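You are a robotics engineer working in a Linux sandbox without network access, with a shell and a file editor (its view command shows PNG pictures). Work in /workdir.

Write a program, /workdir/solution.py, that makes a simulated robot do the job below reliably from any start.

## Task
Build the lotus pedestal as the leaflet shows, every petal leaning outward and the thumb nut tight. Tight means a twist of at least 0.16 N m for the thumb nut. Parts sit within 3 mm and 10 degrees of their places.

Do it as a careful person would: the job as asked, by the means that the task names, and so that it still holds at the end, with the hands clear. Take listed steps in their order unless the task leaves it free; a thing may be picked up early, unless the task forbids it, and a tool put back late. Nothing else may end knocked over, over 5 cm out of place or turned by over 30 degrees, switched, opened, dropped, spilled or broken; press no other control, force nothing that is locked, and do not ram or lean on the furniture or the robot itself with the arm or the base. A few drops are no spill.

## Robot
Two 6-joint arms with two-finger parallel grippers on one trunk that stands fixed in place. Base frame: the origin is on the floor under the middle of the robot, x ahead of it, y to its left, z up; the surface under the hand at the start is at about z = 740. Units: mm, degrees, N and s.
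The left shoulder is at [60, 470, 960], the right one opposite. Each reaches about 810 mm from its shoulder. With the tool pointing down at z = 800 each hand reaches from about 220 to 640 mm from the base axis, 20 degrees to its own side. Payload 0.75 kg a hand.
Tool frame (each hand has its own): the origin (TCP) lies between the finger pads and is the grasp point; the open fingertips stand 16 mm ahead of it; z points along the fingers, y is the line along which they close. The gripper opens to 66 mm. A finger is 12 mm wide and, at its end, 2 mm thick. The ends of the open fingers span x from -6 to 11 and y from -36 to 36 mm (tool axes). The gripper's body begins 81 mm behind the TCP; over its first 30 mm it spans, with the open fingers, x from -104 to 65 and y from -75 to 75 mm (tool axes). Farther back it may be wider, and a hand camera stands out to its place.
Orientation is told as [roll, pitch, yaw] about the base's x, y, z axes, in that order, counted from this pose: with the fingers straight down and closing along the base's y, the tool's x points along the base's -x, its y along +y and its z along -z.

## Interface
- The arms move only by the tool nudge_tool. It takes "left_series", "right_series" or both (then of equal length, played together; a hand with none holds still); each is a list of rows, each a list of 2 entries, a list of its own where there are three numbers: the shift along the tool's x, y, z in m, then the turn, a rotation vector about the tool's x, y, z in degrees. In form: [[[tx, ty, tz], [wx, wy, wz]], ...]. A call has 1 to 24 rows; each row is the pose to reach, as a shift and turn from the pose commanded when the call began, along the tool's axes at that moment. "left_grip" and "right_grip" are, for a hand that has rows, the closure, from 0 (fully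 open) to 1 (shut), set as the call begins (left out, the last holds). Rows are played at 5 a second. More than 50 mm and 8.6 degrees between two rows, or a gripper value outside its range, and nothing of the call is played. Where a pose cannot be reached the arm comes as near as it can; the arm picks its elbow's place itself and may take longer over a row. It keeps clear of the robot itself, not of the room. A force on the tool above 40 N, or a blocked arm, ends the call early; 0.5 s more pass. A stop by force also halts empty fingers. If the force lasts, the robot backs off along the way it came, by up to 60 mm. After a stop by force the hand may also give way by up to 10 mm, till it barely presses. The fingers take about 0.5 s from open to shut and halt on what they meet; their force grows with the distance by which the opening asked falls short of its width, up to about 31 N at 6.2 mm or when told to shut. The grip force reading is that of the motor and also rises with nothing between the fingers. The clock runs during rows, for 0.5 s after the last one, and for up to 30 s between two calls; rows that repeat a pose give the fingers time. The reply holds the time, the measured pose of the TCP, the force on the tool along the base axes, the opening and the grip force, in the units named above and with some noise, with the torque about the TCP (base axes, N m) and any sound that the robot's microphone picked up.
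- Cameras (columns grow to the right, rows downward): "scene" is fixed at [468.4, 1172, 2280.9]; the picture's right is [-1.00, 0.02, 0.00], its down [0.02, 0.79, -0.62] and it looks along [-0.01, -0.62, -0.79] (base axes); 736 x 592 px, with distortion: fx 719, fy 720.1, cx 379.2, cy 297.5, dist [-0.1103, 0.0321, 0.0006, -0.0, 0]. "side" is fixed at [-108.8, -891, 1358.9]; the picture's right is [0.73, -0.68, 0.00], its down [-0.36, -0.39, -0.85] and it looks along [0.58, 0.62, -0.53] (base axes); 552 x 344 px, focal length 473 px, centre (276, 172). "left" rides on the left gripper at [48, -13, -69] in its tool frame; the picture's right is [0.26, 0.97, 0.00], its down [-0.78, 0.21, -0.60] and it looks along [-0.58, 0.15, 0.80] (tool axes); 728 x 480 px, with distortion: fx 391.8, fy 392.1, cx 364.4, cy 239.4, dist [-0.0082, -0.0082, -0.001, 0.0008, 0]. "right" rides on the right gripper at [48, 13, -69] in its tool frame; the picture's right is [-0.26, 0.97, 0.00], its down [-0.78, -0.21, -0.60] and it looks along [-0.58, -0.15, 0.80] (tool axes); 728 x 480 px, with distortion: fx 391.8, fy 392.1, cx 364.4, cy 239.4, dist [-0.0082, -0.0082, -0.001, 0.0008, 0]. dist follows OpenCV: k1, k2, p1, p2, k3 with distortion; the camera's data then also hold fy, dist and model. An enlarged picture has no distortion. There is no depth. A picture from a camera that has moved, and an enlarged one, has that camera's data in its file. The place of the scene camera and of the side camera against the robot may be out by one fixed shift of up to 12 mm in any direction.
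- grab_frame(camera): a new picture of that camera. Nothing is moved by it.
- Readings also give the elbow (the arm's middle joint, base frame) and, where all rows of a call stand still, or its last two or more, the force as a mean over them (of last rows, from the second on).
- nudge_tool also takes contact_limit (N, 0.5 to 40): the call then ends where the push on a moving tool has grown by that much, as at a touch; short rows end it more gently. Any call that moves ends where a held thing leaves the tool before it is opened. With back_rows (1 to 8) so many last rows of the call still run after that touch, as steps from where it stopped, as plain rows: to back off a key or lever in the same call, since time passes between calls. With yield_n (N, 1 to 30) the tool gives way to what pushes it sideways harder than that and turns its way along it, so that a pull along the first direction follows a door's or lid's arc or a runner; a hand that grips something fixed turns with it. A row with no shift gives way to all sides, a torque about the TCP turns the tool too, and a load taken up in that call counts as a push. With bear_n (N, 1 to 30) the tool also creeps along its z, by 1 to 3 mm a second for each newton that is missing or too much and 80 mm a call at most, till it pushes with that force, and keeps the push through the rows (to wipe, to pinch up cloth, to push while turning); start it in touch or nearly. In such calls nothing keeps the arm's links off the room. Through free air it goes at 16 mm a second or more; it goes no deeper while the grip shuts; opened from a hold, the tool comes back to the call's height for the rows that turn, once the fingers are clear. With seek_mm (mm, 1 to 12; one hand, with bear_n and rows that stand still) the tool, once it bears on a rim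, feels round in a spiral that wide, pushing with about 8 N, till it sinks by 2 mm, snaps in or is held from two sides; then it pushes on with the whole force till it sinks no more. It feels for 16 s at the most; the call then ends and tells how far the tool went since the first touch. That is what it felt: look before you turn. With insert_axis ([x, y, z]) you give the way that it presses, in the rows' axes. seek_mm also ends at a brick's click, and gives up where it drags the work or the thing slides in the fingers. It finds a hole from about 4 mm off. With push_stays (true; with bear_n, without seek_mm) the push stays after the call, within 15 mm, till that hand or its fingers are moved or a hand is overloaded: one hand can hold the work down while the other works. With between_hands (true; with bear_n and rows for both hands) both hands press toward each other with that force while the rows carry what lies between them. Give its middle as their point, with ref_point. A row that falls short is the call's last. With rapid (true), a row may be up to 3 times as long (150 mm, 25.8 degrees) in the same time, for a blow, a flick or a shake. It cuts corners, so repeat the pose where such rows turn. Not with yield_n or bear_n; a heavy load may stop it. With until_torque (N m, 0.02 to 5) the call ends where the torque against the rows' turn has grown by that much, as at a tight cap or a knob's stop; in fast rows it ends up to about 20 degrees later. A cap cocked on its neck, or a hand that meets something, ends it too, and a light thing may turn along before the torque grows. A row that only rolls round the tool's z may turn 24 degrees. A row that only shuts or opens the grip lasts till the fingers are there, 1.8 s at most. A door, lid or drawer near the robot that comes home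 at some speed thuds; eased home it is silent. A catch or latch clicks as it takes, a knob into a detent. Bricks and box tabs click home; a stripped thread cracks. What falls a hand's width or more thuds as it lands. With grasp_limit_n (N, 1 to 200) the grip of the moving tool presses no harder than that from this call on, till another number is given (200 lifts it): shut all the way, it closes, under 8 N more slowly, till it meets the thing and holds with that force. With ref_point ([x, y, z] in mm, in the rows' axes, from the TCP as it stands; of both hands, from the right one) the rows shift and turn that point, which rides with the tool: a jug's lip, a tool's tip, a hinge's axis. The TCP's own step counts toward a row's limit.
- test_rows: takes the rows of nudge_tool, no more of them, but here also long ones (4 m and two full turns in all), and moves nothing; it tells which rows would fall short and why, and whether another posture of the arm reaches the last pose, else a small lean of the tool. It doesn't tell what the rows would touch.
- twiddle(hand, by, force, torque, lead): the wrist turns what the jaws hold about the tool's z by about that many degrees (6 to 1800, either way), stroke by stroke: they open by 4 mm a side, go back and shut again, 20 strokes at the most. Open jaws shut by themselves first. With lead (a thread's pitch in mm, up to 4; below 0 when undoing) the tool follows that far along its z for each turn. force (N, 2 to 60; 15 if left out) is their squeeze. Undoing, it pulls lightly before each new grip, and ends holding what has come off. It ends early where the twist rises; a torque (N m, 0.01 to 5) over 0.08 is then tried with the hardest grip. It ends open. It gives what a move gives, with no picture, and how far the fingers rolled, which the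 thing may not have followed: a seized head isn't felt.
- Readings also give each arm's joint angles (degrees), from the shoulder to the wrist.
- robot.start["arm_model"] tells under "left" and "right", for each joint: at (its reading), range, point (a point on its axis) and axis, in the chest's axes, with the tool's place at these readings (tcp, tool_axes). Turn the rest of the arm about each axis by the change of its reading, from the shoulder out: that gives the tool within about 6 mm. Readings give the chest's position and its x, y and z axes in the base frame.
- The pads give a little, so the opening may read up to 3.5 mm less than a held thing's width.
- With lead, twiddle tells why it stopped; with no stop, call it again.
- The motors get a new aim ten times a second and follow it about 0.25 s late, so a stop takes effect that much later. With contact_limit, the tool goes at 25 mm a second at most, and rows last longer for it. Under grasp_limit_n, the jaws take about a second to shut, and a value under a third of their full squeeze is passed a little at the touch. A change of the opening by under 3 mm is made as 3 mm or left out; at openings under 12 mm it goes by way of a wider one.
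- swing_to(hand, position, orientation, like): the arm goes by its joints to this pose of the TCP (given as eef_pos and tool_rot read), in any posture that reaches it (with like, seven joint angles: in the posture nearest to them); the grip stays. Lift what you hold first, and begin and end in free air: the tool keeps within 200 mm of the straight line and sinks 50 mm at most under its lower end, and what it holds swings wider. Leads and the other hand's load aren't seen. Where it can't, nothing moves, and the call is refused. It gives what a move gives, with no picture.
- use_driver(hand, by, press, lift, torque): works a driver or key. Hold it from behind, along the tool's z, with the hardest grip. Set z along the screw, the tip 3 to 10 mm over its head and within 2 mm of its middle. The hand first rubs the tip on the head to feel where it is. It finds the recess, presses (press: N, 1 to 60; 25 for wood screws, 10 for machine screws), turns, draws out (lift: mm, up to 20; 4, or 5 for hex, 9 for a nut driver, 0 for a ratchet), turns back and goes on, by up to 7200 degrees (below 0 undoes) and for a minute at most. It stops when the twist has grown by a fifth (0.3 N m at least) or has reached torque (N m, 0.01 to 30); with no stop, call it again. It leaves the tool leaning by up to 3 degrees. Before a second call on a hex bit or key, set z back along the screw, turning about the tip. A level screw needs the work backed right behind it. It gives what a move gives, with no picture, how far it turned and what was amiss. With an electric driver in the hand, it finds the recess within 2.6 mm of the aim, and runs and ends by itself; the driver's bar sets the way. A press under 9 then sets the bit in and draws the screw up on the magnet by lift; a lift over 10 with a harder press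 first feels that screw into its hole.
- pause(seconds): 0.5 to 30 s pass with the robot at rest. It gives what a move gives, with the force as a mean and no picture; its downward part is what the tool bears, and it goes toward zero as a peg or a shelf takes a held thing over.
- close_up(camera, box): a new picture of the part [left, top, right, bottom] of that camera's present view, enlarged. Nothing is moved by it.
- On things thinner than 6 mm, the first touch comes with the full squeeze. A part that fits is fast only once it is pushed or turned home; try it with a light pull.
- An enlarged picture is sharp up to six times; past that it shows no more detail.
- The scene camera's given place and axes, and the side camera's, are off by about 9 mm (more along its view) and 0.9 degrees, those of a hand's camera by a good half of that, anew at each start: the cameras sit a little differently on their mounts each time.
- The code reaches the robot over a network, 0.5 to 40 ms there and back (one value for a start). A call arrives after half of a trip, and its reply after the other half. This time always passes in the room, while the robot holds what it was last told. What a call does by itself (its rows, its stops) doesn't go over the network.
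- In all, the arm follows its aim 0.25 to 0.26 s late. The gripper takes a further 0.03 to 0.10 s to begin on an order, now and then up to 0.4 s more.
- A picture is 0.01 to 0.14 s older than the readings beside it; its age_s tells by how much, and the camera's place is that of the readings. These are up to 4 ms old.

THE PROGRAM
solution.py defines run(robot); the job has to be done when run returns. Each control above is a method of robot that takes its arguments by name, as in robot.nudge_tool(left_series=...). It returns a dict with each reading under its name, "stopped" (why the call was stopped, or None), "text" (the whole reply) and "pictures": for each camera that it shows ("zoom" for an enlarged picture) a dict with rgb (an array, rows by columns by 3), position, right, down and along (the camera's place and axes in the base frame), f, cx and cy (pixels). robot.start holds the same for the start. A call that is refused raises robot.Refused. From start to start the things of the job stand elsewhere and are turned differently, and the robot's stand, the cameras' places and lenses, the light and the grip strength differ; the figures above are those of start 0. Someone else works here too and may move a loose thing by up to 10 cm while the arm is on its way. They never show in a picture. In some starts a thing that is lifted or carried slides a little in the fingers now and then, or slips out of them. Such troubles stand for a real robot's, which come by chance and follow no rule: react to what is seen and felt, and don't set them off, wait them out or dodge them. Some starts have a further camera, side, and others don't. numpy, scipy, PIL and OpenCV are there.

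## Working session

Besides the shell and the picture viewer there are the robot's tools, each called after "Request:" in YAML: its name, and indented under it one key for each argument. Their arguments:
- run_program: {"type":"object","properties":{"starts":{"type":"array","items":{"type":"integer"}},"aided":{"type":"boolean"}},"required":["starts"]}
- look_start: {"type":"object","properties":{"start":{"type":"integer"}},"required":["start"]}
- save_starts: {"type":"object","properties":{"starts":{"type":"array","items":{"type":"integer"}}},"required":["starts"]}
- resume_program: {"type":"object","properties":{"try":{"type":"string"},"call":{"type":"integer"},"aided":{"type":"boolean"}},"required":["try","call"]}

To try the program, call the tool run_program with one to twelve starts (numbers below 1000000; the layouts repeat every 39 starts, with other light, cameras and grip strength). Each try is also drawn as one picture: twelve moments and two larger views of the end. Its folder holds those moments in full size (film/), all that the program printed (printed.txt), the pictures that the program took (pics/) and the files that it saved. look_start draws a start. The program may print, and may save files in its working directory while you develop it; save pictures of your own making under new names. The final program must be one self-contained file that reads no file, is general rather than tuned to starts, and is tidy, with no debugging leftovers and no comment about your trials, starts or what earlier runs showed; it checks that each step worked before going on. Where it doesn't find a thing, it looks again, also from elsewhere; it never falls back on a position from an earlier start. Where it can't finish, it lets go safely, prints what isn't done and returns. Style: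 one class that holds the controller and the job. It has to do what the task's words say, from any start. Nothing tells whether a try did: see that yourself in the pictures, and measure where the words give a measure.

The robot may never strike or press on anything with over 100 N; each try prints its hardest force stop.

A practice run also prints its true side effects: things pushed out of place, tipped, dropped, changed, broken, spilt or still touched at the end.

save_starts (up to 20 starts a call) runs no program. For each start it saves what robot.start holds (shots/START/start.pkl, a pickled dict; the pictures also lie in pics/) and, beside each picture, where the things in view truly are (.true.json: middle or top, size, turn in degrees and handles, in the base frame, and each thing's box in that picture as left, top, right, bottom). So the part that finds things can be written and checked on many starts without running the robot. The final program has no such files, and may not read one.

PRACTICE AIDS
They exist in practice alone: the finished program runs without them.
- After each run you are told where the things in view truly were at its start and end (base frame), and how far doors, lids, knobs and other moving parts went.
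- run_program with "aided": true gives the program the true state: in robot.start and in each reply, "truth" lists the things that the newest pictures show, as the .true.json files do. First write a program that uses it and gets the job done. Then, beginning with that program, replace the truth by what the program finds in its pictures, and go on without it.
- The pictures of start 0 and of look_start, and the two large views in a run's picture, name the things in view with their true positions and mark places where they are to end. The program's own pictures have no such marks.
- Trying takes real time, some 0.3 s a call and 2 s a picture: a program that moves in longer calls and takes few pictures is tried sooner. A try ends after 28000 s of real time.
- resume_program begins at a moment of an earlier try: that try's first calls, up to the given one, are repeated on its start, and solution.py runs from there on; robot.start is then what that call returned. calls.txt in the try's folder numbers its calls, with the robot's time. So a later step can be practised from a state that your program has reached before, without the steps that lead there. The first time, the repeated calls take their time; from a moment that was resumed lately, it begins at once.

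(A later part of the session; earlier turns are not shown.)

```bash
cd /workdir && cat src/f_control.py
```

```text
# ---------------------------------------------------------------- the robot at work

class LotusBuilder:
    """Drives both arms, keeps track of what is on the table, and builds the pedestal."""

    def __init__(self, robot):
        self.robot = robot
        self.arms = {side: Record(name=name, side=side, offsets=np.zeros(6), mount=np.eye(4), way=np.zeros(6, int),
                                  learnt_lag=np.zeros((2, 6)), lens=robot.start["pictures"][name], load=None)
                     for name, side in (("left", 1), ("right", -1))}
        self.things = []
        self.fixtures, self.mirages = [], []
        self.base = self.table = self.table_size = None
        self.searches, self.twist, self.clock = 0, 0.0, 0.0
        self.take_in(robot.start)
        for arm in self.arms.values():
            self.lose_aim(arm)

    # ------------------------------------------------------------ readings

    def take_in(self, reply):
        """Keeps the readings; the tool's pose refines the coarser joint angles."""
        self.clock = reply["time_s"]
        for arm in self.arms.values():
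            joints = np.delete(np.array(reply[f"{arm.name}_joint angles"], float), 2)
            pose = reading_pose(reply[f"{arm.name}_eef_pos"], reply[f"{arm.name}_tool_rot"])
            arm.read = least_squares(lambda q: np.r_[step_between(pose, tool_of(arm.side, q)), 2 * (q - joints)],
                                     joints, rounds=1)
            arm.width, arm.moment = reply[f"{arm.name}_width"], reply[f"{arm.name}_moment"][2]
            arm.bearing = reply[f"{arm.name}_ft_force"][2]
            if arm.load and arm.width < 0.4 * arm.load.width:
                arm.load = None
        return reply

    def joints(self, arm):
        return arm.read + arm.offsets

    def tool(self, arm):
        return tool_of(arm.side, self.joints(arm))

    def other(self, arm):
        return self.arms[-arm.side]

    def reach(self, arm, pose):
        """The joints that truly put the tool at the pose, or None."""
        joints = joints_of(arm.side, pose)
        if joints is None or (joints - arm.offsets < LOWEST).any() or (joints - arm.offsets > HIGHEST).any():
            return None
        return joints

    # ------------------------------------------------------------ moving

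    def lag(self, arm, read, way):
        return (usual_lag(arm.side, read) + arm.learnt_lag)[way, np.arange(6)]

    def lose_aim(self, arm):
        """After a stop, the commanded joints can only be guessed."""
        arm.aim = arm.read + usual_lag(arm.side, arm.read).mean(0)
        arm.anchored = False

    def anchor(self, arm):
        """Makes the commanded joints known again, by a swing to where the arm is."""
        pose = tool_of(arm.side, arm.aim)
        r = (pose @ turn(Y * 180))[:3, :3]
        rotation = [bearing([r[2, 2], r[2, 1]]), -float(np.degrees(np.arcsin(r[2, 0]))), bearing(r[:2, 0])]
        try:
            self.take_in(self.robot.swing_to(hand=arm.name, position=pose[:3, 3].tolist(), orientation=rotation,
                                             like=np.insert(arm.aim, 2, 0).tolist()))
            arm.anchored = True
        except self.robot.Refused:
            pass

    def play(self, aims, width=None, **options):
        """Plays rows of commanded joints, given for each side; False if the robot stopped short."""
        count = max(len(rows) for rows in aims.values())
        for side in aims if width is not None else ():
            options[f"{self.arms[side].name}_grip"] = float(np.clip(1 - width / 66, 0, 1))
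        for first in range(0, count, 22):
            chunks = {side: [rows[min(k, len(rows) - 1)] for k in range(first, min(first + 22, count))]
                      for side, rows in aims.items()}
            for side, chunk in chunks.items():
                back = inverse(tool_of(side, self.arms[side].aim))
                steps = [back @ tool_of(side, joints) for joints in chunk]
                options[f"{self.arms[side].name}_series"] = [[(s[:3, 3] / 1000).tolist(), turn_of(s).tolist()]
                                                             for s in steps]
            reply = self.take_in(self.robot.nudge_tool(**options))
            if reply["stopped"] or "out of reach" in reply["text"]:
                for arm in self.arms.values():
                    self.lose_aim(arm)
                return False
            for side, chunk in chunks.items():
                self.arms[side].aim = chunk[-1]
        return True

    def rows_for(self, arm, route, pace):
        """Commanded joints along a route of true joints, at up to pace mm a row, leading each joint's friction."""
        route = np.array([arm.read] + [joints - arm.offsets for joints in route])
        dense = subdivided(route, 3)
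        poses = [tool_of(arm.side, joints) for joints in dense]
        steps = np.array([step_between(a, b) for a, b in zip(poses, poses[1:])])
        effort = np.maximum(np.linalg.norm(steps[:, :3], axis=1), 5.7 * np.linalg.norm(steps[:, 3:], axis=1))
        effort = np.r_[0, np.cumsum(np.maximum(effort, 3 * np.abs(np.diff(dense, axis=0)).max(1)) + 1e-6)]
        shares = np.r_[0.4, np.ones(int(max(effort[-1] / pace + 0.3, 0))), 0.3] if effort[-1] > 3 else np.ones(1)
        marks = np.cumsum(shares) / shares.sum() * effort[-1]
        rows, before, aim = [], arm.read, arm.aim
        for joints in np.array([np.interp(marks, effort, column) for column in dense.T]).T:
            moving = np.abs(joints - before) > 0.02
            arm.way = np.where(moving, joints < before, arm.way)
            before = np.where(moving, joints, before)
            aim = np.where(moving, joints + self.lag(arm, joints, arm.way), aim)
            rows.append(aim)
        return self.within_limits(arm, rows)

    def within_limits(self, arm, rows):
        """The rows, with more between those that lie too far apart."""
        checked, waiting = [arm.aim], list(rows)
        while waiting:
            step = step_between(tool_of(arm.side, checked[-1]), tool_of(arm.side, waiting[0]))
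            if norm(step[:3]) < 48.5 and norm(step[3:]) < 8.2:
                checked.append(waiting.pop(0))
            else:
                waiting.insert(0, (checked[-1] + waiting[0]) / 2)
        return checked[1:]

    def follow(self, routes, pace=42.0, free=True, **options):
        """Moves arms along routes of true joints; in free air, it learns how far each joint trails."""
        before = {side: self.arms[side].read for side in routes}
        done = self.play({side: self.rows_for(self.arms[side], route, pace) for side, route in routes.items()},
                         **options)
        for arm in [self.arms[side] for side in routes if done and free and self.arms[side].anchored]:
            surprise = np.clip(arm.aim - arm.read - self.lag(arm, arm.read, arm.way), -0.6, 0.6)
            went = (arm.read - before[arm.side]) * (1 - 2 * arm.way) > 0.25
            arm.learnt_lag[arm.way, np.arange(6)] += 0.08 * surprise * went
        return done

    def line(self, arm, start, end):
        """Joints along the straight line between two tool poses, or None if it leaves the arm's reach."""
        step = step_between(start, end)
        parts = np.linspace(0, 1, 2 + int(max(norm(step[:3]) / 12, norm(step[3:]) / 5)))[1:]
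        route = [self.reach(arm, moved(start, step * part)) for part in parts]
        if any(joints is None for joints in route) or (len(route) > 1 and np.abs(np.diff(route, axis=0)).max() > 40):
            return None
        return route

    def glide(self, arm, pose, pace=25.0, free=True, **options):
        """Moves the tool straight to the pose."""
        route = self.line(arm, self.tool(arm), pose)
        return route is not None and self.follow({arm.side: route}, pace, free, **options)

    def settle(self, arm, pose, point=(4, 0, 14), tolerance=0.9, tries=3):
        """Creeps until a point of the tool is where the pose puts it; tells how far off it stays."""
        goal = joints_of(arm.side, pose)
        for remaining in range(tries, -1, -1):
            here = carry(self.tool(arm), point)
            miss = norm((here - carry(pose, point)) * [1, 1, 0.6])
            if miss < tolerance or not remaining or goal is None:
                return miss
            error = goal - self.joints(arm)
            effect = [norm(carry(tool_of(arm.side, self.joints(arm) + step), point) - here) for step in np.diag(error)]
            moving = (np.array(effect) > tolerance / 2) | (np.abs(error) > 0.8)
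            way = np.where(moving, error < 0, arm.way)
            turned_back = arm.read + error + 0.85 * self.lag(arm, arm.read, way) + 0.15 * (arm.aim - arm.read)
            aim = np.where(way != arm.way, turned_back, arm.aim + 0.85 * error * moving)
            arm.way = way
            self.play({arm.side: self.within_limits(arm, [aim])})

    def touch_down(self, arm, pose):
        """Glides to a pose low over the table; tells by how much it had to be raised for the fingertips not to bear on it."""
        self.glide(arm, pose, 9, free=False)
        if arm.bearing < 9:
            return 0.0
        rise = np.clip(self.tool(arm)[2, 3] + 0.3 - pose[2, 3], 0, 4)
        self.glide(arm, shift(Z * rise) @ pose, 9, free=False)
        return rise

    def grip(self, arm, width, force=200):
        """Opens or shuts the jaws to a width, with no more than that force; tells the width that they reached."""
        self.play({arm.side: [arm.aim]}, width, grasp_limit_n=force)
        return arm.width

    def strain(self, arm, joints):
        """A cost for postures near the joints' limits or with a twisted wrist."""
        read = joints - arm.offsets
        room = np.minimum(read - LOWEST, HIGHEST - read)
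        return float((np.clip(1 - room / 22, 0, 1) ** 2).sum() + (read[3] / 150) ** 2 + (read[5] / 300) ** 2)

    def ranked(self, arm, options):
        """Those options whose tool pose is in reach, cheapest first, with the posture's strain counted in."""
        reached = [(option, self.reach(arm, option.pose)) for option in options]
        for option, joints in reached:
            option.cost += np.inf if joints is None else self.strain(arm, joints)
        return sorted((option for option, joints in reached if joints is not None), key=lambda option: option.cost)

    # ------------------------------------------------------------ keeping clear

    def hand_bodies(self, side, pose, width):
        return [(PALM_SOLIDS[side], pose)] + [(FINGER_SOLIDS[sign], pose @ shift(Y * sign * width / 2))
                                              for sign in (1, -1)]

    def arm_bodies(self, arm, joints, width=None):
        """The palm, the two fingers, the forearm and, unless a width is given, what the hand holds."""
        pose = tool_of(arm.side, joints)
        elbow = elbow_of(arm.side, joints)
        bodies = self.hand_bodies(arm.side, pose, arm.width if width is None else width)
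        bodies.append((FOREARM_SOLID, frame(elbow, pose[:3, 3] - HAND * pose[:3, 2] - elbow, Z)))
        if arm.load and width is None:
            bodies.append((arm.load.kind.solid, pose @ arm.load.hold))
        return bodies

    def obstacles(self, arm=None, spare=()):
        """All but the table that is in an arm's way, leaving out the spared things."""
        bodies = self.fixtures + [(thing.kind.solid, thing.pose) for thing in self.things if not is_one_of(thing, spare)]
        return bodies + (self.arm_bodies(self.other(arm), self.joints(self.other(arm))) if arm else [])

    def clearance(self, bodies, obstacles, enough=30.0, table=True):
        gap = enough
        for body in bodies:
            if table:
                gap = min(gap, (body[0].dots @ body[1][2, :3]).min() + body[1][2, 3] - TABLE)
            for obstacle in obstacles:
                gap = gap_between(body, obstacle, gap) if gap > 0 else gap
        return gap

    def room_for(self, arm, poses, width, obstacles, enough=10.0):
        """The least gap around a hand at these poses. Its body needs more, and its fingertips may meet the table."""
        gap = enough
        for pose in poses:
            joints = self.reach(arm, pose)
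            if joints is None:
                return -np.inf
            palm, *fingers, forearm = self.arm_bodies(arm, joints, width)
            if self.clearance(fingers, []) < -1.0:
                return -1.0
            gap = self.clearance(fingers, obstacles, gap, table=False)
            gap = self.clearance([palm, forearm], obstacles, gap + 4) - 4 if gap > 0 else gap
            if gap <= 0:
                break
        return gap

    def route_is_clear(self, arm, route, obstacles, ends, margin):
        """Whether a route keeps a margin, which may shrink toward the gaps at its two ends."""
        dense = subdivided(route, np.array([2.5, 2.5, 2.5, 5, 5, 8]))
        places = np.array([carry(tool_of(arm.side, joints), [[0, 0, 0], [0, 75, -90]]) for joints in dense])
        gone = np.r_[0, np.cumsum(np.linalg.norm(np.diff(places, axis=0), axis=2).max(1))] * margin / 150
        margins = np.minimum(margin, np.minimum(ends[0] + gone, ends[1] + gone[-1] - gone) - 3)
        order = np.argsort((np.arange(len(dense)) * 0.618) % 1)
        return all(self.clearance(self.arm_bodies(arm, dense[k]), obstacles, max(margins[k], 0) + 1) >= margins[k]
                   for k in order)

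    def route_to(self, arm, goal):
        """A clear route of joints to the goal: direct, or by way of higher poses. None if there is none."""
        start, obstacles = self.joints(arm), self.obstacles(arm)
        ends = [self.clearance(self.arm_bodies(arm, joints), obstacles) for joints in (start, goal)]

        def exits(joints):
            pose = tool_of(arm.side, joints)
            toward = unit((shoulder_of(arm.side) - pose[:3, 3]) * [1, 1, 0])
            ways = [-70 * pose[:3, 2], 60 * Z + 15 * toward, 140 * Z + 50 * toward, 230 * Z + 110 * toward,
                    110 * Z - 25 * toward, 70 * Z + 90 * arm.side * Y]
            found = [self.reach(arm, shift(way) @ pose) for way in ways]
            return [[]] + [[via] for via in found if via is not None and np.abs(via - joints).max() < 100]

        middles = [[], [np.r_[(start + goal)[0] / 2, -10, 95, (start + goal)[3] / 2, 70, (start + goal)[5] / 2]],
                   [np.r_[start[0], -10, 95, start[3:]], np.r_[goal[0], -10, 95, goal[3:]]]]
        routes = [np.array([start, *out, *middle, *into, goal])
                  for out in exits(start) for middle in middles for into in exits(goal)]
        routes.sort(key=lambda route: np.abs(np.diff(route, axis=0) * [5, 5, 5, 3, 3, 3]).max(1).sum() + 5 * len(route))
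        return next((route[1:] for margin in (22, 10) for route in routes
                     if self.route_is_clear(arm, route, obstacles, ends, margin)), None)

    def edge_away(self, arm):
        """Moves a hemmed-in hand a short way, to where it has more room; False if it isn't or it can't."""
        here, obstacles = self.tool(arm), self.obstacles(arm)

        def gap(joints):
            return self.clearance(self.arm_bodies(arm, joints), obstacles, 45)

        now = gap(self.joints(arm))
        ways = [np.array(way) - 1.0 for way in np.ndindex(3, 3, 3) if way != (1, 1, 1) and now < 22]
        lines = [self.line(arm, here, shift(unit(way) * far) @ here) for way in ways for far in (22, 55)]
        found = [(gap(line[-1]), line) for line in lines if line]
        for end, line in sorted(found, key=lambda entry: -entry[0]):
            if end > now + 5 and min(gap(joints) for joints in line) > min(now, 8) - 1.5:
                return self.follow({arm.side: line}, 18, False)
        return False

    def travel(self, arm, pose, **options):
        """Takes the tool to the pose by a clear route."""
        goal = self.reach(arm, pose)
        if goal is None or self.clearance(self.arm_bodies(arm, goal), self.obstacles(arm), 4) < 3:
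            return False
        route = self.route_to(arm, goal)
        if route is None and self.edge_away(arm):
            route = self.route_to(arm, goal)
        if route is not None and not arm.anchored:
            self.anchor(arm)
        return route is not None and self.follow({arm.side: route}, 36.0 if arm.load else 45.0, **options)

    def bring(self, arm, pose, **options):
        """Travels to the pose; if need be, the other hand makes way first."""
        return self.travel(arm, pose, **options) or self.park(self.other(arm)) and self.travel(arm, pose, **options)

    def park(self, arm):
        return self.travel(arm, frame([400, 400 * arm.side, 1020], -Z, heading(180 - 12 * arm.side)))

    # ------------------------------------------------------------ looking

    def place_view(self, view):
        """Gives a view its camera's true pose."""
        arm = self.arms[view.side]
        view.pose = (tool_of(arm.side, view.read + arm.offsets) @ inverse(tool_of(arm.side, view.read))
                     @ view.reported @ arm.mount)

    def covers(self, arm, pose=None, own=True):
        """The shapes of a hand that hide things from a camera."""
        pose = self.tool(arm) if pose is None else pose
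        fingers = [(FINGER_COVERS[sign], pose @ shift(Y * sign * arm.width / 2)) for sign in (1, -1)]
        return fingers if own else fingers + [(PALM_COVERS[arm.side], pose)]

    def camera(self, arm, pose=None):
        """The view that the hand's camera has from a tool pose, without a picture."""
        pose = self.tool(arm) if pose is None else pose
        return Record(pose=pose @ camera_mount(arm.side) @ arm.mount, f=arm.lens["f"],
                      middle=np.array([arm.lens["cx"], arm.lens["cy"]]), size=np.array(arm.lens["rgb"].shape[1::-1]),
                      covers=self.covers(arm, pose) + self.covers(self.other(arm), own=False))

    def look(self, arm, points=None, margin=8.0):
        """A picture from the hand's camera; given points, enlarged to them and margin mm around."""
        camera, box = self.camera(arm), None
        if points is not None:
            pixels = np.clip(project(camera, points), 0, camera.size)
            rim = margin * camera.f / norm(np.mean(points, axis=0) - camera.pose[:3, 3])
            share = max(((np.ptp(pixels, axis=0) + 2 * rim) / camera.size).max(), 0.2)
            if share < 0.85:
                half = camera.size * share / 2
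                middle = np.clip((pixels.min(0) + pixels.max(0)) / 2, half, camera.size - half)
                box = [int(edge) for edge in np.r_[middle - half, middle + half]]
        if box:
            view = make_view(self.robot.close_up(camera=arm.name, box=box)["pictures"]["zoom"])
        else:
            view = make_view(self.robot.grab_frame(camera=arm.name)["pictures"][arm.name])
        view.side, view.read, view.covers = arm.side, arm.read, camera.covers
        self.place_view(view)
        return view

    def looking_pose(self, arm, target, azimuth, rise, distance, roll=0.0, row=130):
        """The tool pose whose camera sees the target in that picture row, from that direction.

        Without roll, the camera is on top of the hand and the picture is level.
        """
        sight = -heading(azimuth, rise)
        camera = frame(target - distance * sight, sight, heading(azimuth + 90)) @ turn(Z * roll)
        tip = np.degrees(np.arctan((row - arm.lens["cy"]) / arm.lens["f"]))
        return camera @ turn(X * tip) @ inverse(camera_mount(arm.side) @ arm.mount)

    def look_at(self, arm, points, wishes, spare=(), frame_points=None):
        """Goes to see points from the best of the wished (cost, azimuth, rise, distance) places; a view or None."""
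        target = np.mean(points, axis=0)
        other = self.other(arm)
        screens = self.shapes(spare) + self.covers(other, own=False)
        screens += [(other.load.kind.shape, self.tool(other) @ other.load.hold)] if other.load else []
        options = []
        for cost, azimuth, rise, distance in wishes:
            poses = [self.looking_pose(arm, target, azimuth, rise, distance, roll) for roll in range(-180, 180, 30)]
            blocked = hidden(self.camera(arm, poses[0]), points, screens).mean()
            options += [Record(cost=cost + 4 * blocked, pose=pose) for pose in poses]
        options = self.ranked(arm, options)
        for option in options:
            option.cost += np.abs(self.reach(arm, option.pose) - self.joints(arm)).max() / 200
        obstacles = self.obstacles(arm)
        clear = (option.pose for option in sorted(options, key=lambda option: option.cost)
                 if self.room_for(arm, [option.pose], 66, obstacles, 16) >= 16)
        if any(self.travel(arm, pose, width=None if arm.load else 66) for pose in islice(clear, 6)):
            return self.look(arm, frame_points)
        return None

    def azimuth_of(self, arm, point):
        """The direction in which the arm's shoulder lies from a point."""
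        return bearing(shoulder_of(arm.side) - point)
```

```bash
cd /workdir && cat src/c_parts.py && cat src/l_nut.py
```

```text
# ---------------------------------------------------------------- the parts

def redness(colours):
    return np.clip((colours[..., 0] / (colours[..., 1] + 4) - 1.15) / 0.25, 0, 1)


def warmth(colours):
    """Pale wood and brass: warmer than the green table, yet not red."""
    red, green, blue = np.moveaxis(colours + 4, -1, 0)
    return (np.clip((red / green - 0.93) / 0.08, 0, 1) * np.clip((1.9 - red / green) / 0.3, 0, 1)
            * np.clip((red / blue - 0.95) / 0.15, 0, 1))


def not_green(colours):
    return np.clip(((colours[..., 0] + 4) / (colours[..., 1] + 4) - 0.9) / 0.1, 0, 1)


def drabness(colours):
    """Dark wood: neither green nor of a strong hue, or too dark to tell."""
    hueless = np.clip((1.75 - (colours[..., 0] + 4) / (colours[..., 2] + 4)) / 0.25, 0, 1)
    return np.maximum(not_green(colours) * hueless, np.clip((42 - colours[..., 1]) / 12, 0, 1))


def greenness(colours):
    return (1 - not_green(colours)) * np.clip(((colours[..., 1] + 4) / (colours[..., 2] + 4) - 1.0) / 0.04, 0, 1)


def prism(radius, low, high):
    return loft([circle(radius, low, 12), circle(radius, high, 12)])


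def make_base():
    post = loft([hexagon(16, 26), hexagon(16, 183), hexagon(8, 191.5)])
    foot = loft([hexagon(149, 0), hexagon(149, 10.5), hexagon(124.4, 10.5), hexagon(124.4, 26)])
    stud = loft([circle(3, 191.5, 12), circle(3, 208, 12), circle(2, 209, 12)])
    return Record(name="base", shape=make_shape(foot, post, stud), tint=not_green, count=1, period=60,
                  solid=make_solid(loft([hexagon(149, 0), hexagon(149, 10.5), hexagon(124.4, 26)]), post,
                                   prism(3, 191, 209)))


def make_round(name, side, tint, mesh, hull, grip, band, period=0):
    """hull lists (radius, top) steps from the bottom up.

    grip is its width and the fingertips' height from above. band is the same from below, and how far off its
    axis: a part too wide for the jaws is taken by its wall.
    """
    lows = [0] + [top for _, top in hull]
    return Record(name=name, side=side, tint=tint, shape=make_shape(*mesh, crease=62), count=1, period=period,
                  solid=make_solid(*[prism(radius, low, top) for (radius, top), low in zip(hull, lows)]),
                  radius=max(radius for radius, _ in hull), height=lows[-1], grip=grip, band=band)


def make_ring(name, side, tint, radius, hub, height, slot_radius, slot_width, slot_yaw):
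    """A petal ring; its x is toward a flat of its bore, and a slot's x points outward."""
    slots = [turn(Z * (slot_yaw + 60 * k)) @ shift([slot_radius, 0, 14]) for k in range(6)]
    body = loft([circle(radius - 6, 0), circle(radius, 5), circle(radius, 14), circle(hub, 14),
                 circle(hub, height), hexagon(16.6, height, 36), hexagon(16.6, 0, 36)], closed=True)
    mouths = [mouth(carry(slot, rectangle(6.5, slot_width, 0.02))) for slot in slots]
    band = (2 * radius, 12, 0) if radius < 32 else (radius - 6, 6.5, radius / 2 + 3)
    ring = make_round(name, side, tint, [body, *mouths], [(radius, 14), (hub, height)], (2 * hub, 17), band, 60)
    ring.slots = slots
    return ring


def make_petal(name, side, tint, ring, lean, length, tenon, offset, half_widths, keel, risks):
    """Its origin is under its shoulder, z is along its tenon and it leans toward x.

    In the blade's frame z runs to the tip, x out of the back, and the origin is where it is widest.
    risks tells, for each skew of the jaws across its rims, how likely they are to squeeze it out.
    """
    stations = np.array([-0.02, 0.1, 0.2, 0.31, 0.42, 0.54, 0.66, 0.78, 0.89, 1.0]) * length
    depths = 1.2 + keel * np.array([0.12, 0.62, 0.82, 0.95, 1.0, 0.96, 0.82, 0.6, 0.32, 0.0])
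    blade = shift(Z * 4.3) @ turn(Y * lean) @ shift([offset, 0, stations[4]])
    rings = []
    for z, width, depth in zip(stations - stations[4], half_widths, depths):
        hollow, flank = 0.35 * (depth - 1.2) - 1.2, depth - 0.2 * (depth - 1.2)
        rings.append(carry(blade, [[-1.2, width, z], [hollow, 0, z], [-1.2, -width, z], [1.2, -width, z],
                                   [flank, -width / 2, z], [depth, 0, z], [flank, width / 2, z], [1.2, width, z]]))
    shoulder = block(8.2, tenon + 5, (0, 4.3))
    peg = loft([rectangle(3.4, tenon - 2.4, -10.5), rectangle(5.8, tenon, -8.1), rectangle(5.8, tenon, 0)])
    return Record(name=name, side=side, tint=tint, count=6, ring=ring, lean=lean, blade=blade, risks=risks,
                  outline=(stations - stations[4], half_widths), keel=1.2 + keel, thickness=2.4 + 0.65 * keel,
                  shape=make_shape(loft(rings), shoulder, peg),
                  solid=make_solid(loft(rings), shoulder, peg, spacing=5))


def make_rack(name, width, pitch, slot_width):
    """A plank with slots, in which petals stand leaning toward the robot."""
    slots = [upright([x, y, 17.5], 180) for x in (-22.2, 47.8) for y in (-pitch, 0, pitch)]
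    plank = block(124, width, (0, 17.5))
    mouths = [mouth(carry(slot, rectangle(6.5, slot_width, 0.02))) for slot in slots]
    return Record(name=name, tint=warmth, count=1, slots=slots, size=(124, width), height=17.5, shape=make_shape(plank, *mouths),
                  solid=make_solid(plank, spacing=12))


BASE = make_base()
SKIRT = make_round("petal skirt", 1, redness, [turned_part(
    [(55.8, 0, 0.11), (55.8, 4, 0.11), (42, 15, 0.11), (28, 19, 0.11), (24, 19), (24, 30), (9.6, 30), (9.6, 0)], 72)],
    [(56, 9), (48, 19), (24, 30)], (48, 21), (47, 5, 31), 30)
BEAD = make_round("ribbed bead", 1, drabness, [turned_part(
    [(18, 0), (25, 4.6), (26.7, 11), (25, 17.4), (18, 22), (9.6, 22), (9.6, 0)])], [(27, 22)],
    (53, 6.5), (53, 15.5, 0))
PLATE = make_round("flower plate", -1, warmth, [turned_part(
    [(35, 0, 0.14), (45, 4, 0.14), (45, 6, 0.14), (20, 6), (20, 17), (9.6, 17), (9.6, 0)], 72)],
    [(45, 6), (20, 17)], (40, 8.5), (36, 6, 25.5), 30)
WIDE_RING = make_ring("wide petal ring", -1, redness, 46, 17, 28, 36, 13.6, 0)
NARROW_RING = make_ring("narrow petal ring", 1, warmth, 30, 14, 26, 23, 11.6, 30)
COLLAR = make_round("stamen collar", -1, warmth, [turned_part(
    [(14.1, 0), (16.9, 2.1), (16.9, 10.9), (16.4, 11.4), (13, 12), (9.6, 12), (9.6, 0)])], [(17, 12)],
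    (33.8, 3), (33.8, 9, 0))
POD = make_round("seed pod", -1, redness, [turned_part(
    [(16.8, 0), (22.5, 8), (26.8, 16), (28.2, 24), (29, 30.8), (28, 32), (9.6, 32), (9.6, 0)])],
    [(23, 9), (29, 32)], (58, 22), (58, 29.5, 0))
NUT = make_round("thumb nut", -1, warmth, [turned_part(
    [(8.9, 0), (8.9, 4), (12.5, 4), (14.2, 5.9), (14.2, 13.8), (13.3, 16), (3.4, 16), (3.4, 0)])],
    [(9, 4), (14, 16)], (28, 6), (28, 11.5, 0))
LARGE_PETAL = make_petal("large petal", 1, redness, WIDE_RING, 32.5, 65.2, 13.0, 3.05,
                         [9.2, 18.1, 23.1, 26.1, 27.3, 26.7, 23.4, 16.8, 8.5, 0.6], 6.2,
                         {0: 0.0, 15: 0.2, 30: 0.5, 45: 1.4, 57: 2.6})
SMALL_PETAL = make_petal("small petal", -1, warmth, NARROW_RING, 29.5, 53.0, 10.9, 3.2,
                         [6.8, 12.0, 15.1, 17.0, 17.9, 17.4, 15.3, 11.1, 5.6, 0.5], 4.2,
                         {0: 0.0, 15: 0.5, 30: 0.3, 45: 2.6})
LOOSE = [SKIRT, BEAD, PLATE, WIDE_RING, NARROW_RING, COLLAR, POD, NUT, LARGE_PETAL, SMALL_PETAL]
STACK = [SKIRT, BEAD, PLATE, WIDE_RING, NARROW_RING, COLLAR, POD, NUT]
LEVELS = dict(zip([kind.name for kind in STACK], np.cumsum([26] + [kind.height for kind in STACK])))
POST_TOP, TENON = 209.0, 10.5
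PETALS = [LARGE_PETAL, SMALL_PETAL]
STEPS = [SKIRT, BEAD, PLATE, WIDE_RING, LARGE_PETAL, NARROW_RING, COLLAR, SMALL_PETAL, POD, NUT]
RACKS = [make_rack("large rack", 194, 81, 13.6), make_rack("small rack", 156, 62, 11.6)]
LEAFLET = Record(name="leaflet", tint=not_green, count=1,
                 shape=make_shape(loft([rectangle((0, 191), 423, 0), rectangle((148, 150), 423, 255)])),
                 solid=make_solid(block((0, 191), 423, (-2, 6)),
                                  loft([rectangle((0, 7), 423, 0), rectangle((148, 155), 423, 255)]),
                                  loft([rectangle((7, 184), 262, 0), rectangle((150, 155), 262, 255)]), spacing=14))
WALL_SOLID = make_solid(block((0, 300), 2400, (-200, 900)), spacing=600)
PLATFORM_SOLID = make_solid(block((-300, 177), 1220, (700, 864)), spacing=40)


def make_finger(sign, margin=0.0):
    """The finger on the side of sign * y, with its tip's inner face at y = 0."""
    sections = [(-78, -17, 19, 7.5, 26.5), (-50, -26, 31, 6.8, 25.5), (-35, -20.5, 22, 5.3, 22), (16, -1.5, 9.3, 0, 1.8)]
    return loft([rectangle((x0 - margin, x1 + margin), (sign * (y0 - margin), sign * (y1 + margin)),
                           z + margin * (z > 0)) for z, x0, x1, y0, y1 in sections])


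def placed(pose, mesh):
    return carry(pose, mesh[0]), mesh[1]


def camera_mount(side):
    return frame([48, -13 * side, -68.5], [-0.577, 0.154 * side, 0.802], [0.258 * side, 0.966, 0])


def make_palm(side):
    """The rail, the wrist, the bracket, and the cameras on both sides."""
    return [block((-18, 22), 150, (-99, -77)), block((-26, 24), 52, (-215, -99)), block((-64, -26), 30, (-130, -105)),
            placed(shift([-82.3, 0, -106]) @ turn(Y * 25), block(42, 42, (-23, 0))),
            placed(camera_mount(side), block(18, 18, (-24, -4)))]


FINGER_COVERS = {sign: make_shape(make_finger(sign, 1.2)) for sign in (1, -1)}
FINGER_SOLIDS = {sign: make_solid(make_finger(sign), spacing=5) for sign in (1, -1)}
PALM_COVERS = {side: make_shape(*make_palm(side)) for side in (1, -1)}
PALM_SOLIDS = {side: make_solid(*make_palm(side), spacing=12) for side in (1, -1)}
FOREARM_SOLID = make_solid(block(64, 70, (-30, 330)), spacing=25)


# ---------------------------------------------------------------- grasps
# A grasp's hold is the part's pose in the tool's frame. Only in a final grasp can a part be built in.

TIP = np.array([3.9, 0.0, 16.0])
STAND_OFF = 48.0
PATIENCE, TIME_LIMIT = 20, 6000.0
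STROKE = 155.0
TIGHT = 0.25


def hub_hold(width_and_height, azimuth, tilt, flip=0):
    """A round part held from that azimuth, the tool leaning toward it by tilt; beyond 90 degrees, from below."""
    tool = frame([0, 0, 0], -heading(azimuth, 90 - tilt), heading(azimuth, -tilt)) @ turn(Z * flip)
    sine = np.sin(np.radians(tilt))
    tip = Z * (width_and_height[1] + 5.4 * sine * np.sign(90 - tilt)) - heading(azimuth) * 4.5 * sine
    return inverse(shift(tip - tool[:3, :3] @ TIP) @ tool)


def rim_width(kind, skew):
    """How wide a petal is for fingertips that close across it at that skew."""
    along = np.linspace(kind.outline[0][0], kind.outline[0][-1], 60)
    rim = np.c_[along - 1, np.interp(along, *kind.outline)]
    across, aside = rim @ heading(90 - skew)[:2], rim @ heading(-skew)[:2]
    across_too, aside_too = rim * [1, -1] @ heading(90 - skew)[:2], rim * [1, -1] @ heading(-skew)[:2]
    return across[np.abs(aside) < 7].max() - across_too[np.abs(aside_too) < 7].min()


def rim_hold(kind, skew, tilt, flip, depth, from_back):
    """A petal held by its two rims from its inner side or its back, the fingertips that deep beyond them."""
    tool = turn(X * skew) @ frame([0, 0, 0], X, -Z) @ turn(Y * tilt) @ turn(Z * flip)
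    corner = TIP + X * 5.4 * np.clip(tool[0, 0] / 0.35, -1, 1)
    lowest = tool[0, :3] @ (TIP - corner) + 5.4 * abs(tool[0, 0])
    tool = shift(np.array([depth - lowest, 0, 1]) - tool[:3, :3] @ corner) @ tool
    return inverse(kind.blade @ turn(Z * 180 * from_back) @ tool)


def face_hold(kind, swing, flip):
    """A petal held by its two faces from its tip's side, the tool swung aside in the blade's plane."""
    tool = turn(X * swing) @ frame([0, 0, 0], -Z, Y) @ turn(Z * flip)
    pinch = np.array([kind.keel - kind.thickness / 2, 0, -3])
    return inverse(kind.blade @ shift(pinch - tool[:3, :3] @ TIP) @ tool)


def hub_grasps(kind, tilt, flip):
    """The nut is held on the tool's own axis, about which it will be turned."""
    centring = shift(-X * TIP[0] * (kind is NUT and tilt == 0))
    return [Record(hold=centring @ hub_hold(kind.grip, azimuth, tilt, flip), width=kind.grip[0], spare=7, forces=(200,),
                   least=kind.grip[0] - 5.5, risk=0.0, style=(tilt, flip), cost=0.0, final=True)
            for azimuth in range(0, 360, 10)]


def upturned_grasps(kind):
    """For a round part that lies upside down."""
    width, _, aside = kind.band
    return [Record(hold=shift(Y * aside * sign) @ hub_hold(kind.band, azimuth, tilt, flip), width=width,
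                   spare=4 if aside else 7, forces=(200,), least=width - 12, risk=0.0, style=(tilt, flip),
                   cost=(180 - tilt) / 40, final=False)
            for tilt in (180, 160, 140)[:1 if aside else 3] for flip in (0, 180) for sign in (1, -1)[:2 if aside else 1]
            for azimuth in range(0, 360, 30)]


def rim_grasps(kind, from_back):
    """The more the rims lie askew to the jaws, the more lightly they are gripped."""
    widths = {skew * sign: rim_width(kind, skew) for skew in kind.risks for sign in (1, -1)}
    depths = (3.6, 2.2) if from_back else (kind.keel - 0.8, 3.8)
    return [Record(hold=rim_hold(kind, skew, tilt, flip, depth, from_back), width=width, spare=spare,
                   forces=(8, 18) if kind.risks[abs(skew)] < 0.45 else (9,), least=0.65 * width,
                   risk=kind.risks[abs(skew)], style=(skew, tilt, flip), final=False,
                   cost=kind.risks[abs(skew)] + (tilt / 50) ** 2 + 0.4 * extra + 0.5 * (spare < 5))
            for skew, width in widths.items() for flip in (0, 180)
            for tilt in (0, 15, -15, 27, -27, 36, -36, 43, -43, 48, -48)
            for extra, depth in enumerate(depths) for spare in (6, 3.5)]


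def face_grasps(kind, swings=(0, 12, -12, 24, -24)):
    return [Record(hold=face_hold(kind, swing, flip), width=kind.thickness, spare=9, forces=(200,),
                   least=0.4 * kind.thickness, risk=0.0, style=(swing, flip), final=abs(swing) < 40,
                   cost=min(abs(swing) / 30, 1.5) ** 2)
            for swing in swings for flip in (0, 180)]


def final_grasps(kind):
    if is_one_of(kind, PETALS):
        return face_grasps(kind)
    return [grasp for tilt in (0, 25) for flip in (0, 180) for grasp in hub_grasps(kind, tilt, flip)[::3]]

    # ------------------------------------------------------------ the thumb nut

    def set_on_stud(self, arm):
        """Lowers the held nut over the stud's tip, down to the thread."""
        load, watcher = arm.load, self.other(arm)
        if angle_between(load.hold[:3, 2], -Z) > 8 or norm(load.hold[:2, 3]) > 4.5:
            return self.lay_down(arm)
        self.locate_base(watcher, self.watch(watcher))
        seats = [upright(Z * POST_TOP, yaw) for yaw in range(0, 360, 15)]
        ways = self.ranked(arm, [Record(cost=0.0, seat=seat, pose=shift(Z * 16) @ self.base.pose @ seat @ inverse(load.hold))
                                 for seat in seats])
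        if not ways:
            self.lay_down(arm)
            return self.arrange_base()
        self.aim_over_post(arm, ways[0])
        entry = self.base.pose @ ways[0].seat @ inverse(load.hold)
        offset = self.peck(arm, entry, np.zeros(3), 5.5)
        if offset is not None:
            self.glide(arm, shift(offset - Z * 11) @ entry, 4, free=False)
        if offset is None or not self.sits_on_stud(watcher, arm):
            self.draw_back(arm, [Z * 25])
            need(False, "the thumb nut doesn't go over the stud")
        arm.load = None
        self.grip(arm, 42)
        self.add(Record(kind=NUT, pose=self.base.pose @ shift(Z * (POST_TOP - 10))), shift(Z * (POST_TOP - 10)))

    def sits_on_stud(self, watcher, arm):
        """Whether both hands see the held nut upright and well down on the stud."""
        part = self.tool(arm) @ need(arm.load, "the thumb nut slipped").hold
        top = carry(self.base.pose, np.vstack([circle(45, 120, 6), circle(15, POST_TOP + 15, 6)]))
        views = [self.look(arm, top), self.look(watcher, top)]
        for view in views:
            self.true_view(view, self.built(), [(NUT.shape, part)])
        self.measure_load(arm, views, [2, 2, 3, 5, 5, 5])
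        seat = inverse(self.base.pose) @ self.tool(arm) @ arm.load.hold
        return seat[2, 3] < POST_TOP - 6 and norm(seat[:2, 3]) < 3 and angle_between(seat[:3, 2], Z) < 9

    def wrist(self, arm, joints):
        """The hand's angle about its own axis; it grows in the sense that tightens."""
        return -arm.side * joints[5]

    def upright_over(self, arm, place, angle):
        """The pose of the tool upright at the place with the hand at that angle, or None if that is out of reach."""
        joints = joints_of(arm.side, frame(place, -Z, X))
        pose = None if joints is None else tool_of(arm.side, np.r_[joints[:5], arm.offsets[5] - arm.side * angle])
        return None if pose is None or self.reach(arm, pose) is None else pose

    def roll(self, arm, place, angle, step=23, width=None, **options):
        """Turns the upright hand to that angle. Rolling shakes the other joints loose, so their friction isn't led."""
        goal = joints_of(arm.side, frame(place, -Z, X)) - arm.offsets
        aim = np.r_[(goal + (usual_lag(arm.side, goal) + arm.learnt_lag).mean(0))[:5], arm.aim[5]]
        rows = self.within_limits(arm, [aim] * (1 if width is None else 3))
        rows += list(np.linspace(aim, np.r_[aim[:5], -arm.side * angle], 2 + int(abs(angle - self.wrist(arm, aim)) / step))[1:])
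        return self.play({arm.side: rows}, width, **options)

    def sight_nut(self, watcher):
        """Measures where the base stands and how far down the stud the nut is."""
        nut = self.built(NUT)[0]
        view = self.locate_base(watcher)
        self.true_view(view, self.built(BASE, *STACK[:-1], *PETALS))
        fits = [fit_across([view], NUT, self.base.pose @ shift(Z * height), [1, 1, 3, 1, 1, 1], self.shapes([nut]))
                for height in np.arange(LEVELS[NUT.name], POST_TOP - 2, 4)]
        found = max(fits, key=lambda match: match.support)
        nut.seen = found.support > 0.4
        if found.support > 0.55:
            nut.seat = shift(Z * (found.pose[2, 3] - TABLE))
            nut.pose = self.base.pose @ nut.seat
        return nut

    def straddle(self, arm, nut, angle):
        """Brings the open, upright hand round the nut at that angle; tells where the tool then stands.

        Small misses are left alone: the jaws draw the base under the hand's axis.
        """
        place, here = nut.pose[:3, 3] + Z * (TIP[2] + NUT.grip[1] + 0.5), self.tool(arm)[:3, 3]
        near = norm((here - place)[:2]) < 5 and abs(here[2] - place[2]) < 12
        if near:
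            place[:2] = (here + 0.25 * (place - here))[:2]
        pose = self.upright_over(arm, place, angle)
        need(pose is not None, "the thumb nut is out of reach")
        if near:
            self.roll(arm, place, angle, width=42)
        else:
            self.withdraw(arm)
            need(self.bring(arm, shift(Z * 30) @ pose, width=56), "no way to the thumb nut")
            self.settle(arm, shift(Z * 30) @ pose, TIP * Z, 1.2)
            self.glide(arm, pose, 12, free=False)
        self.settle(arm, pose, TIP * Z, 2.0, 2)
        return place

    def withdraw(self, arm):
        """Lifts an empty hand that is about the stud clear of it."""
        if norm(self.tool(arm)[:3, 3] - carry(self.base.pose, Z * POST_TOP)) < 70:
            self.let_go(arm, 56, Z)

    def turn_nut(self):
        """Turns the nut down the stud stroke by stroke, and tightens it."""
        arm = min(self.arms.values(), key=lambda arm: norm(shoulder_of(arm.side) - self.base.pose[:3, 3]) + 25 * arm.side)
        watcher, toward = self.other(arm), self.azimuth_of(self.other(arm), self.base.pose[:3, 3])
        if self.upright_over(arm, carry(self.base.pose, Z * (POST_TOP + 43)), 0) is None:
            self.withdraw(arm)
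            return self.arrange_base()
        wishes = [(abs(aside) / 60 + rise / 40, toward + aside, rise, 330)
                  for aside in range(-60, 61, 20) for rise in (15, 25, 35)]
        need(self.look_at(watcher, carry(self.base.pose, circle(15, 160, 6)), wishes, self.built()),
             "can't get a look at the thumb nut")
        seated = self.twist > 0.12
        for _ in range(14):
            nut = self.sight_nut(watcher)
            place = self.straddle(arm, nut, 0 if seated else -STROKE)
            if self.grip(arm, 0) < 12 and not nut.seen:
                self.forget(nut)
                self.withdraw(arm)
                need(False, "the thumb nut isn't on the stud")
            if abs(arm.width - NUT.grip[0] + 1.5) < 2:
                step = 23 if nut.seat[2, 3] > LEVELS[NUT.name] + 1 else 12
                seated = seated or not self.roll(arm, place - Z * 4, STROKE - 20, step, until_torque=0.14) or arm.moment > 0.11
                seated = seated and self.tighten(arm, place)
            self.grip(arm, 42)
            if self.twist >= TIGHT:
                return self.withdraw(arm)
        need(False, "the thumb nut doesn't get tight")

    def tighten(self, arm, place):
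        """Turns the gripped nut by degrees, bearing down so that the base stays; False if it still runs free."""
        moments = []
        while len(moments) < 9 and self.twist < TIGHT and arm.width > NUT.grip[0] - 2.5:
            self.roll(arm, place - Z * 16, self.wrist(arm, arm.aim) + 2.5)
            moments.append(arm.moment)
            self.twist = max(self.twist, sum(moments[-2:]) / 2)
            if len(moments) > 2 and max(moments[-3:]) < 0.12:
                return False
        return True
```

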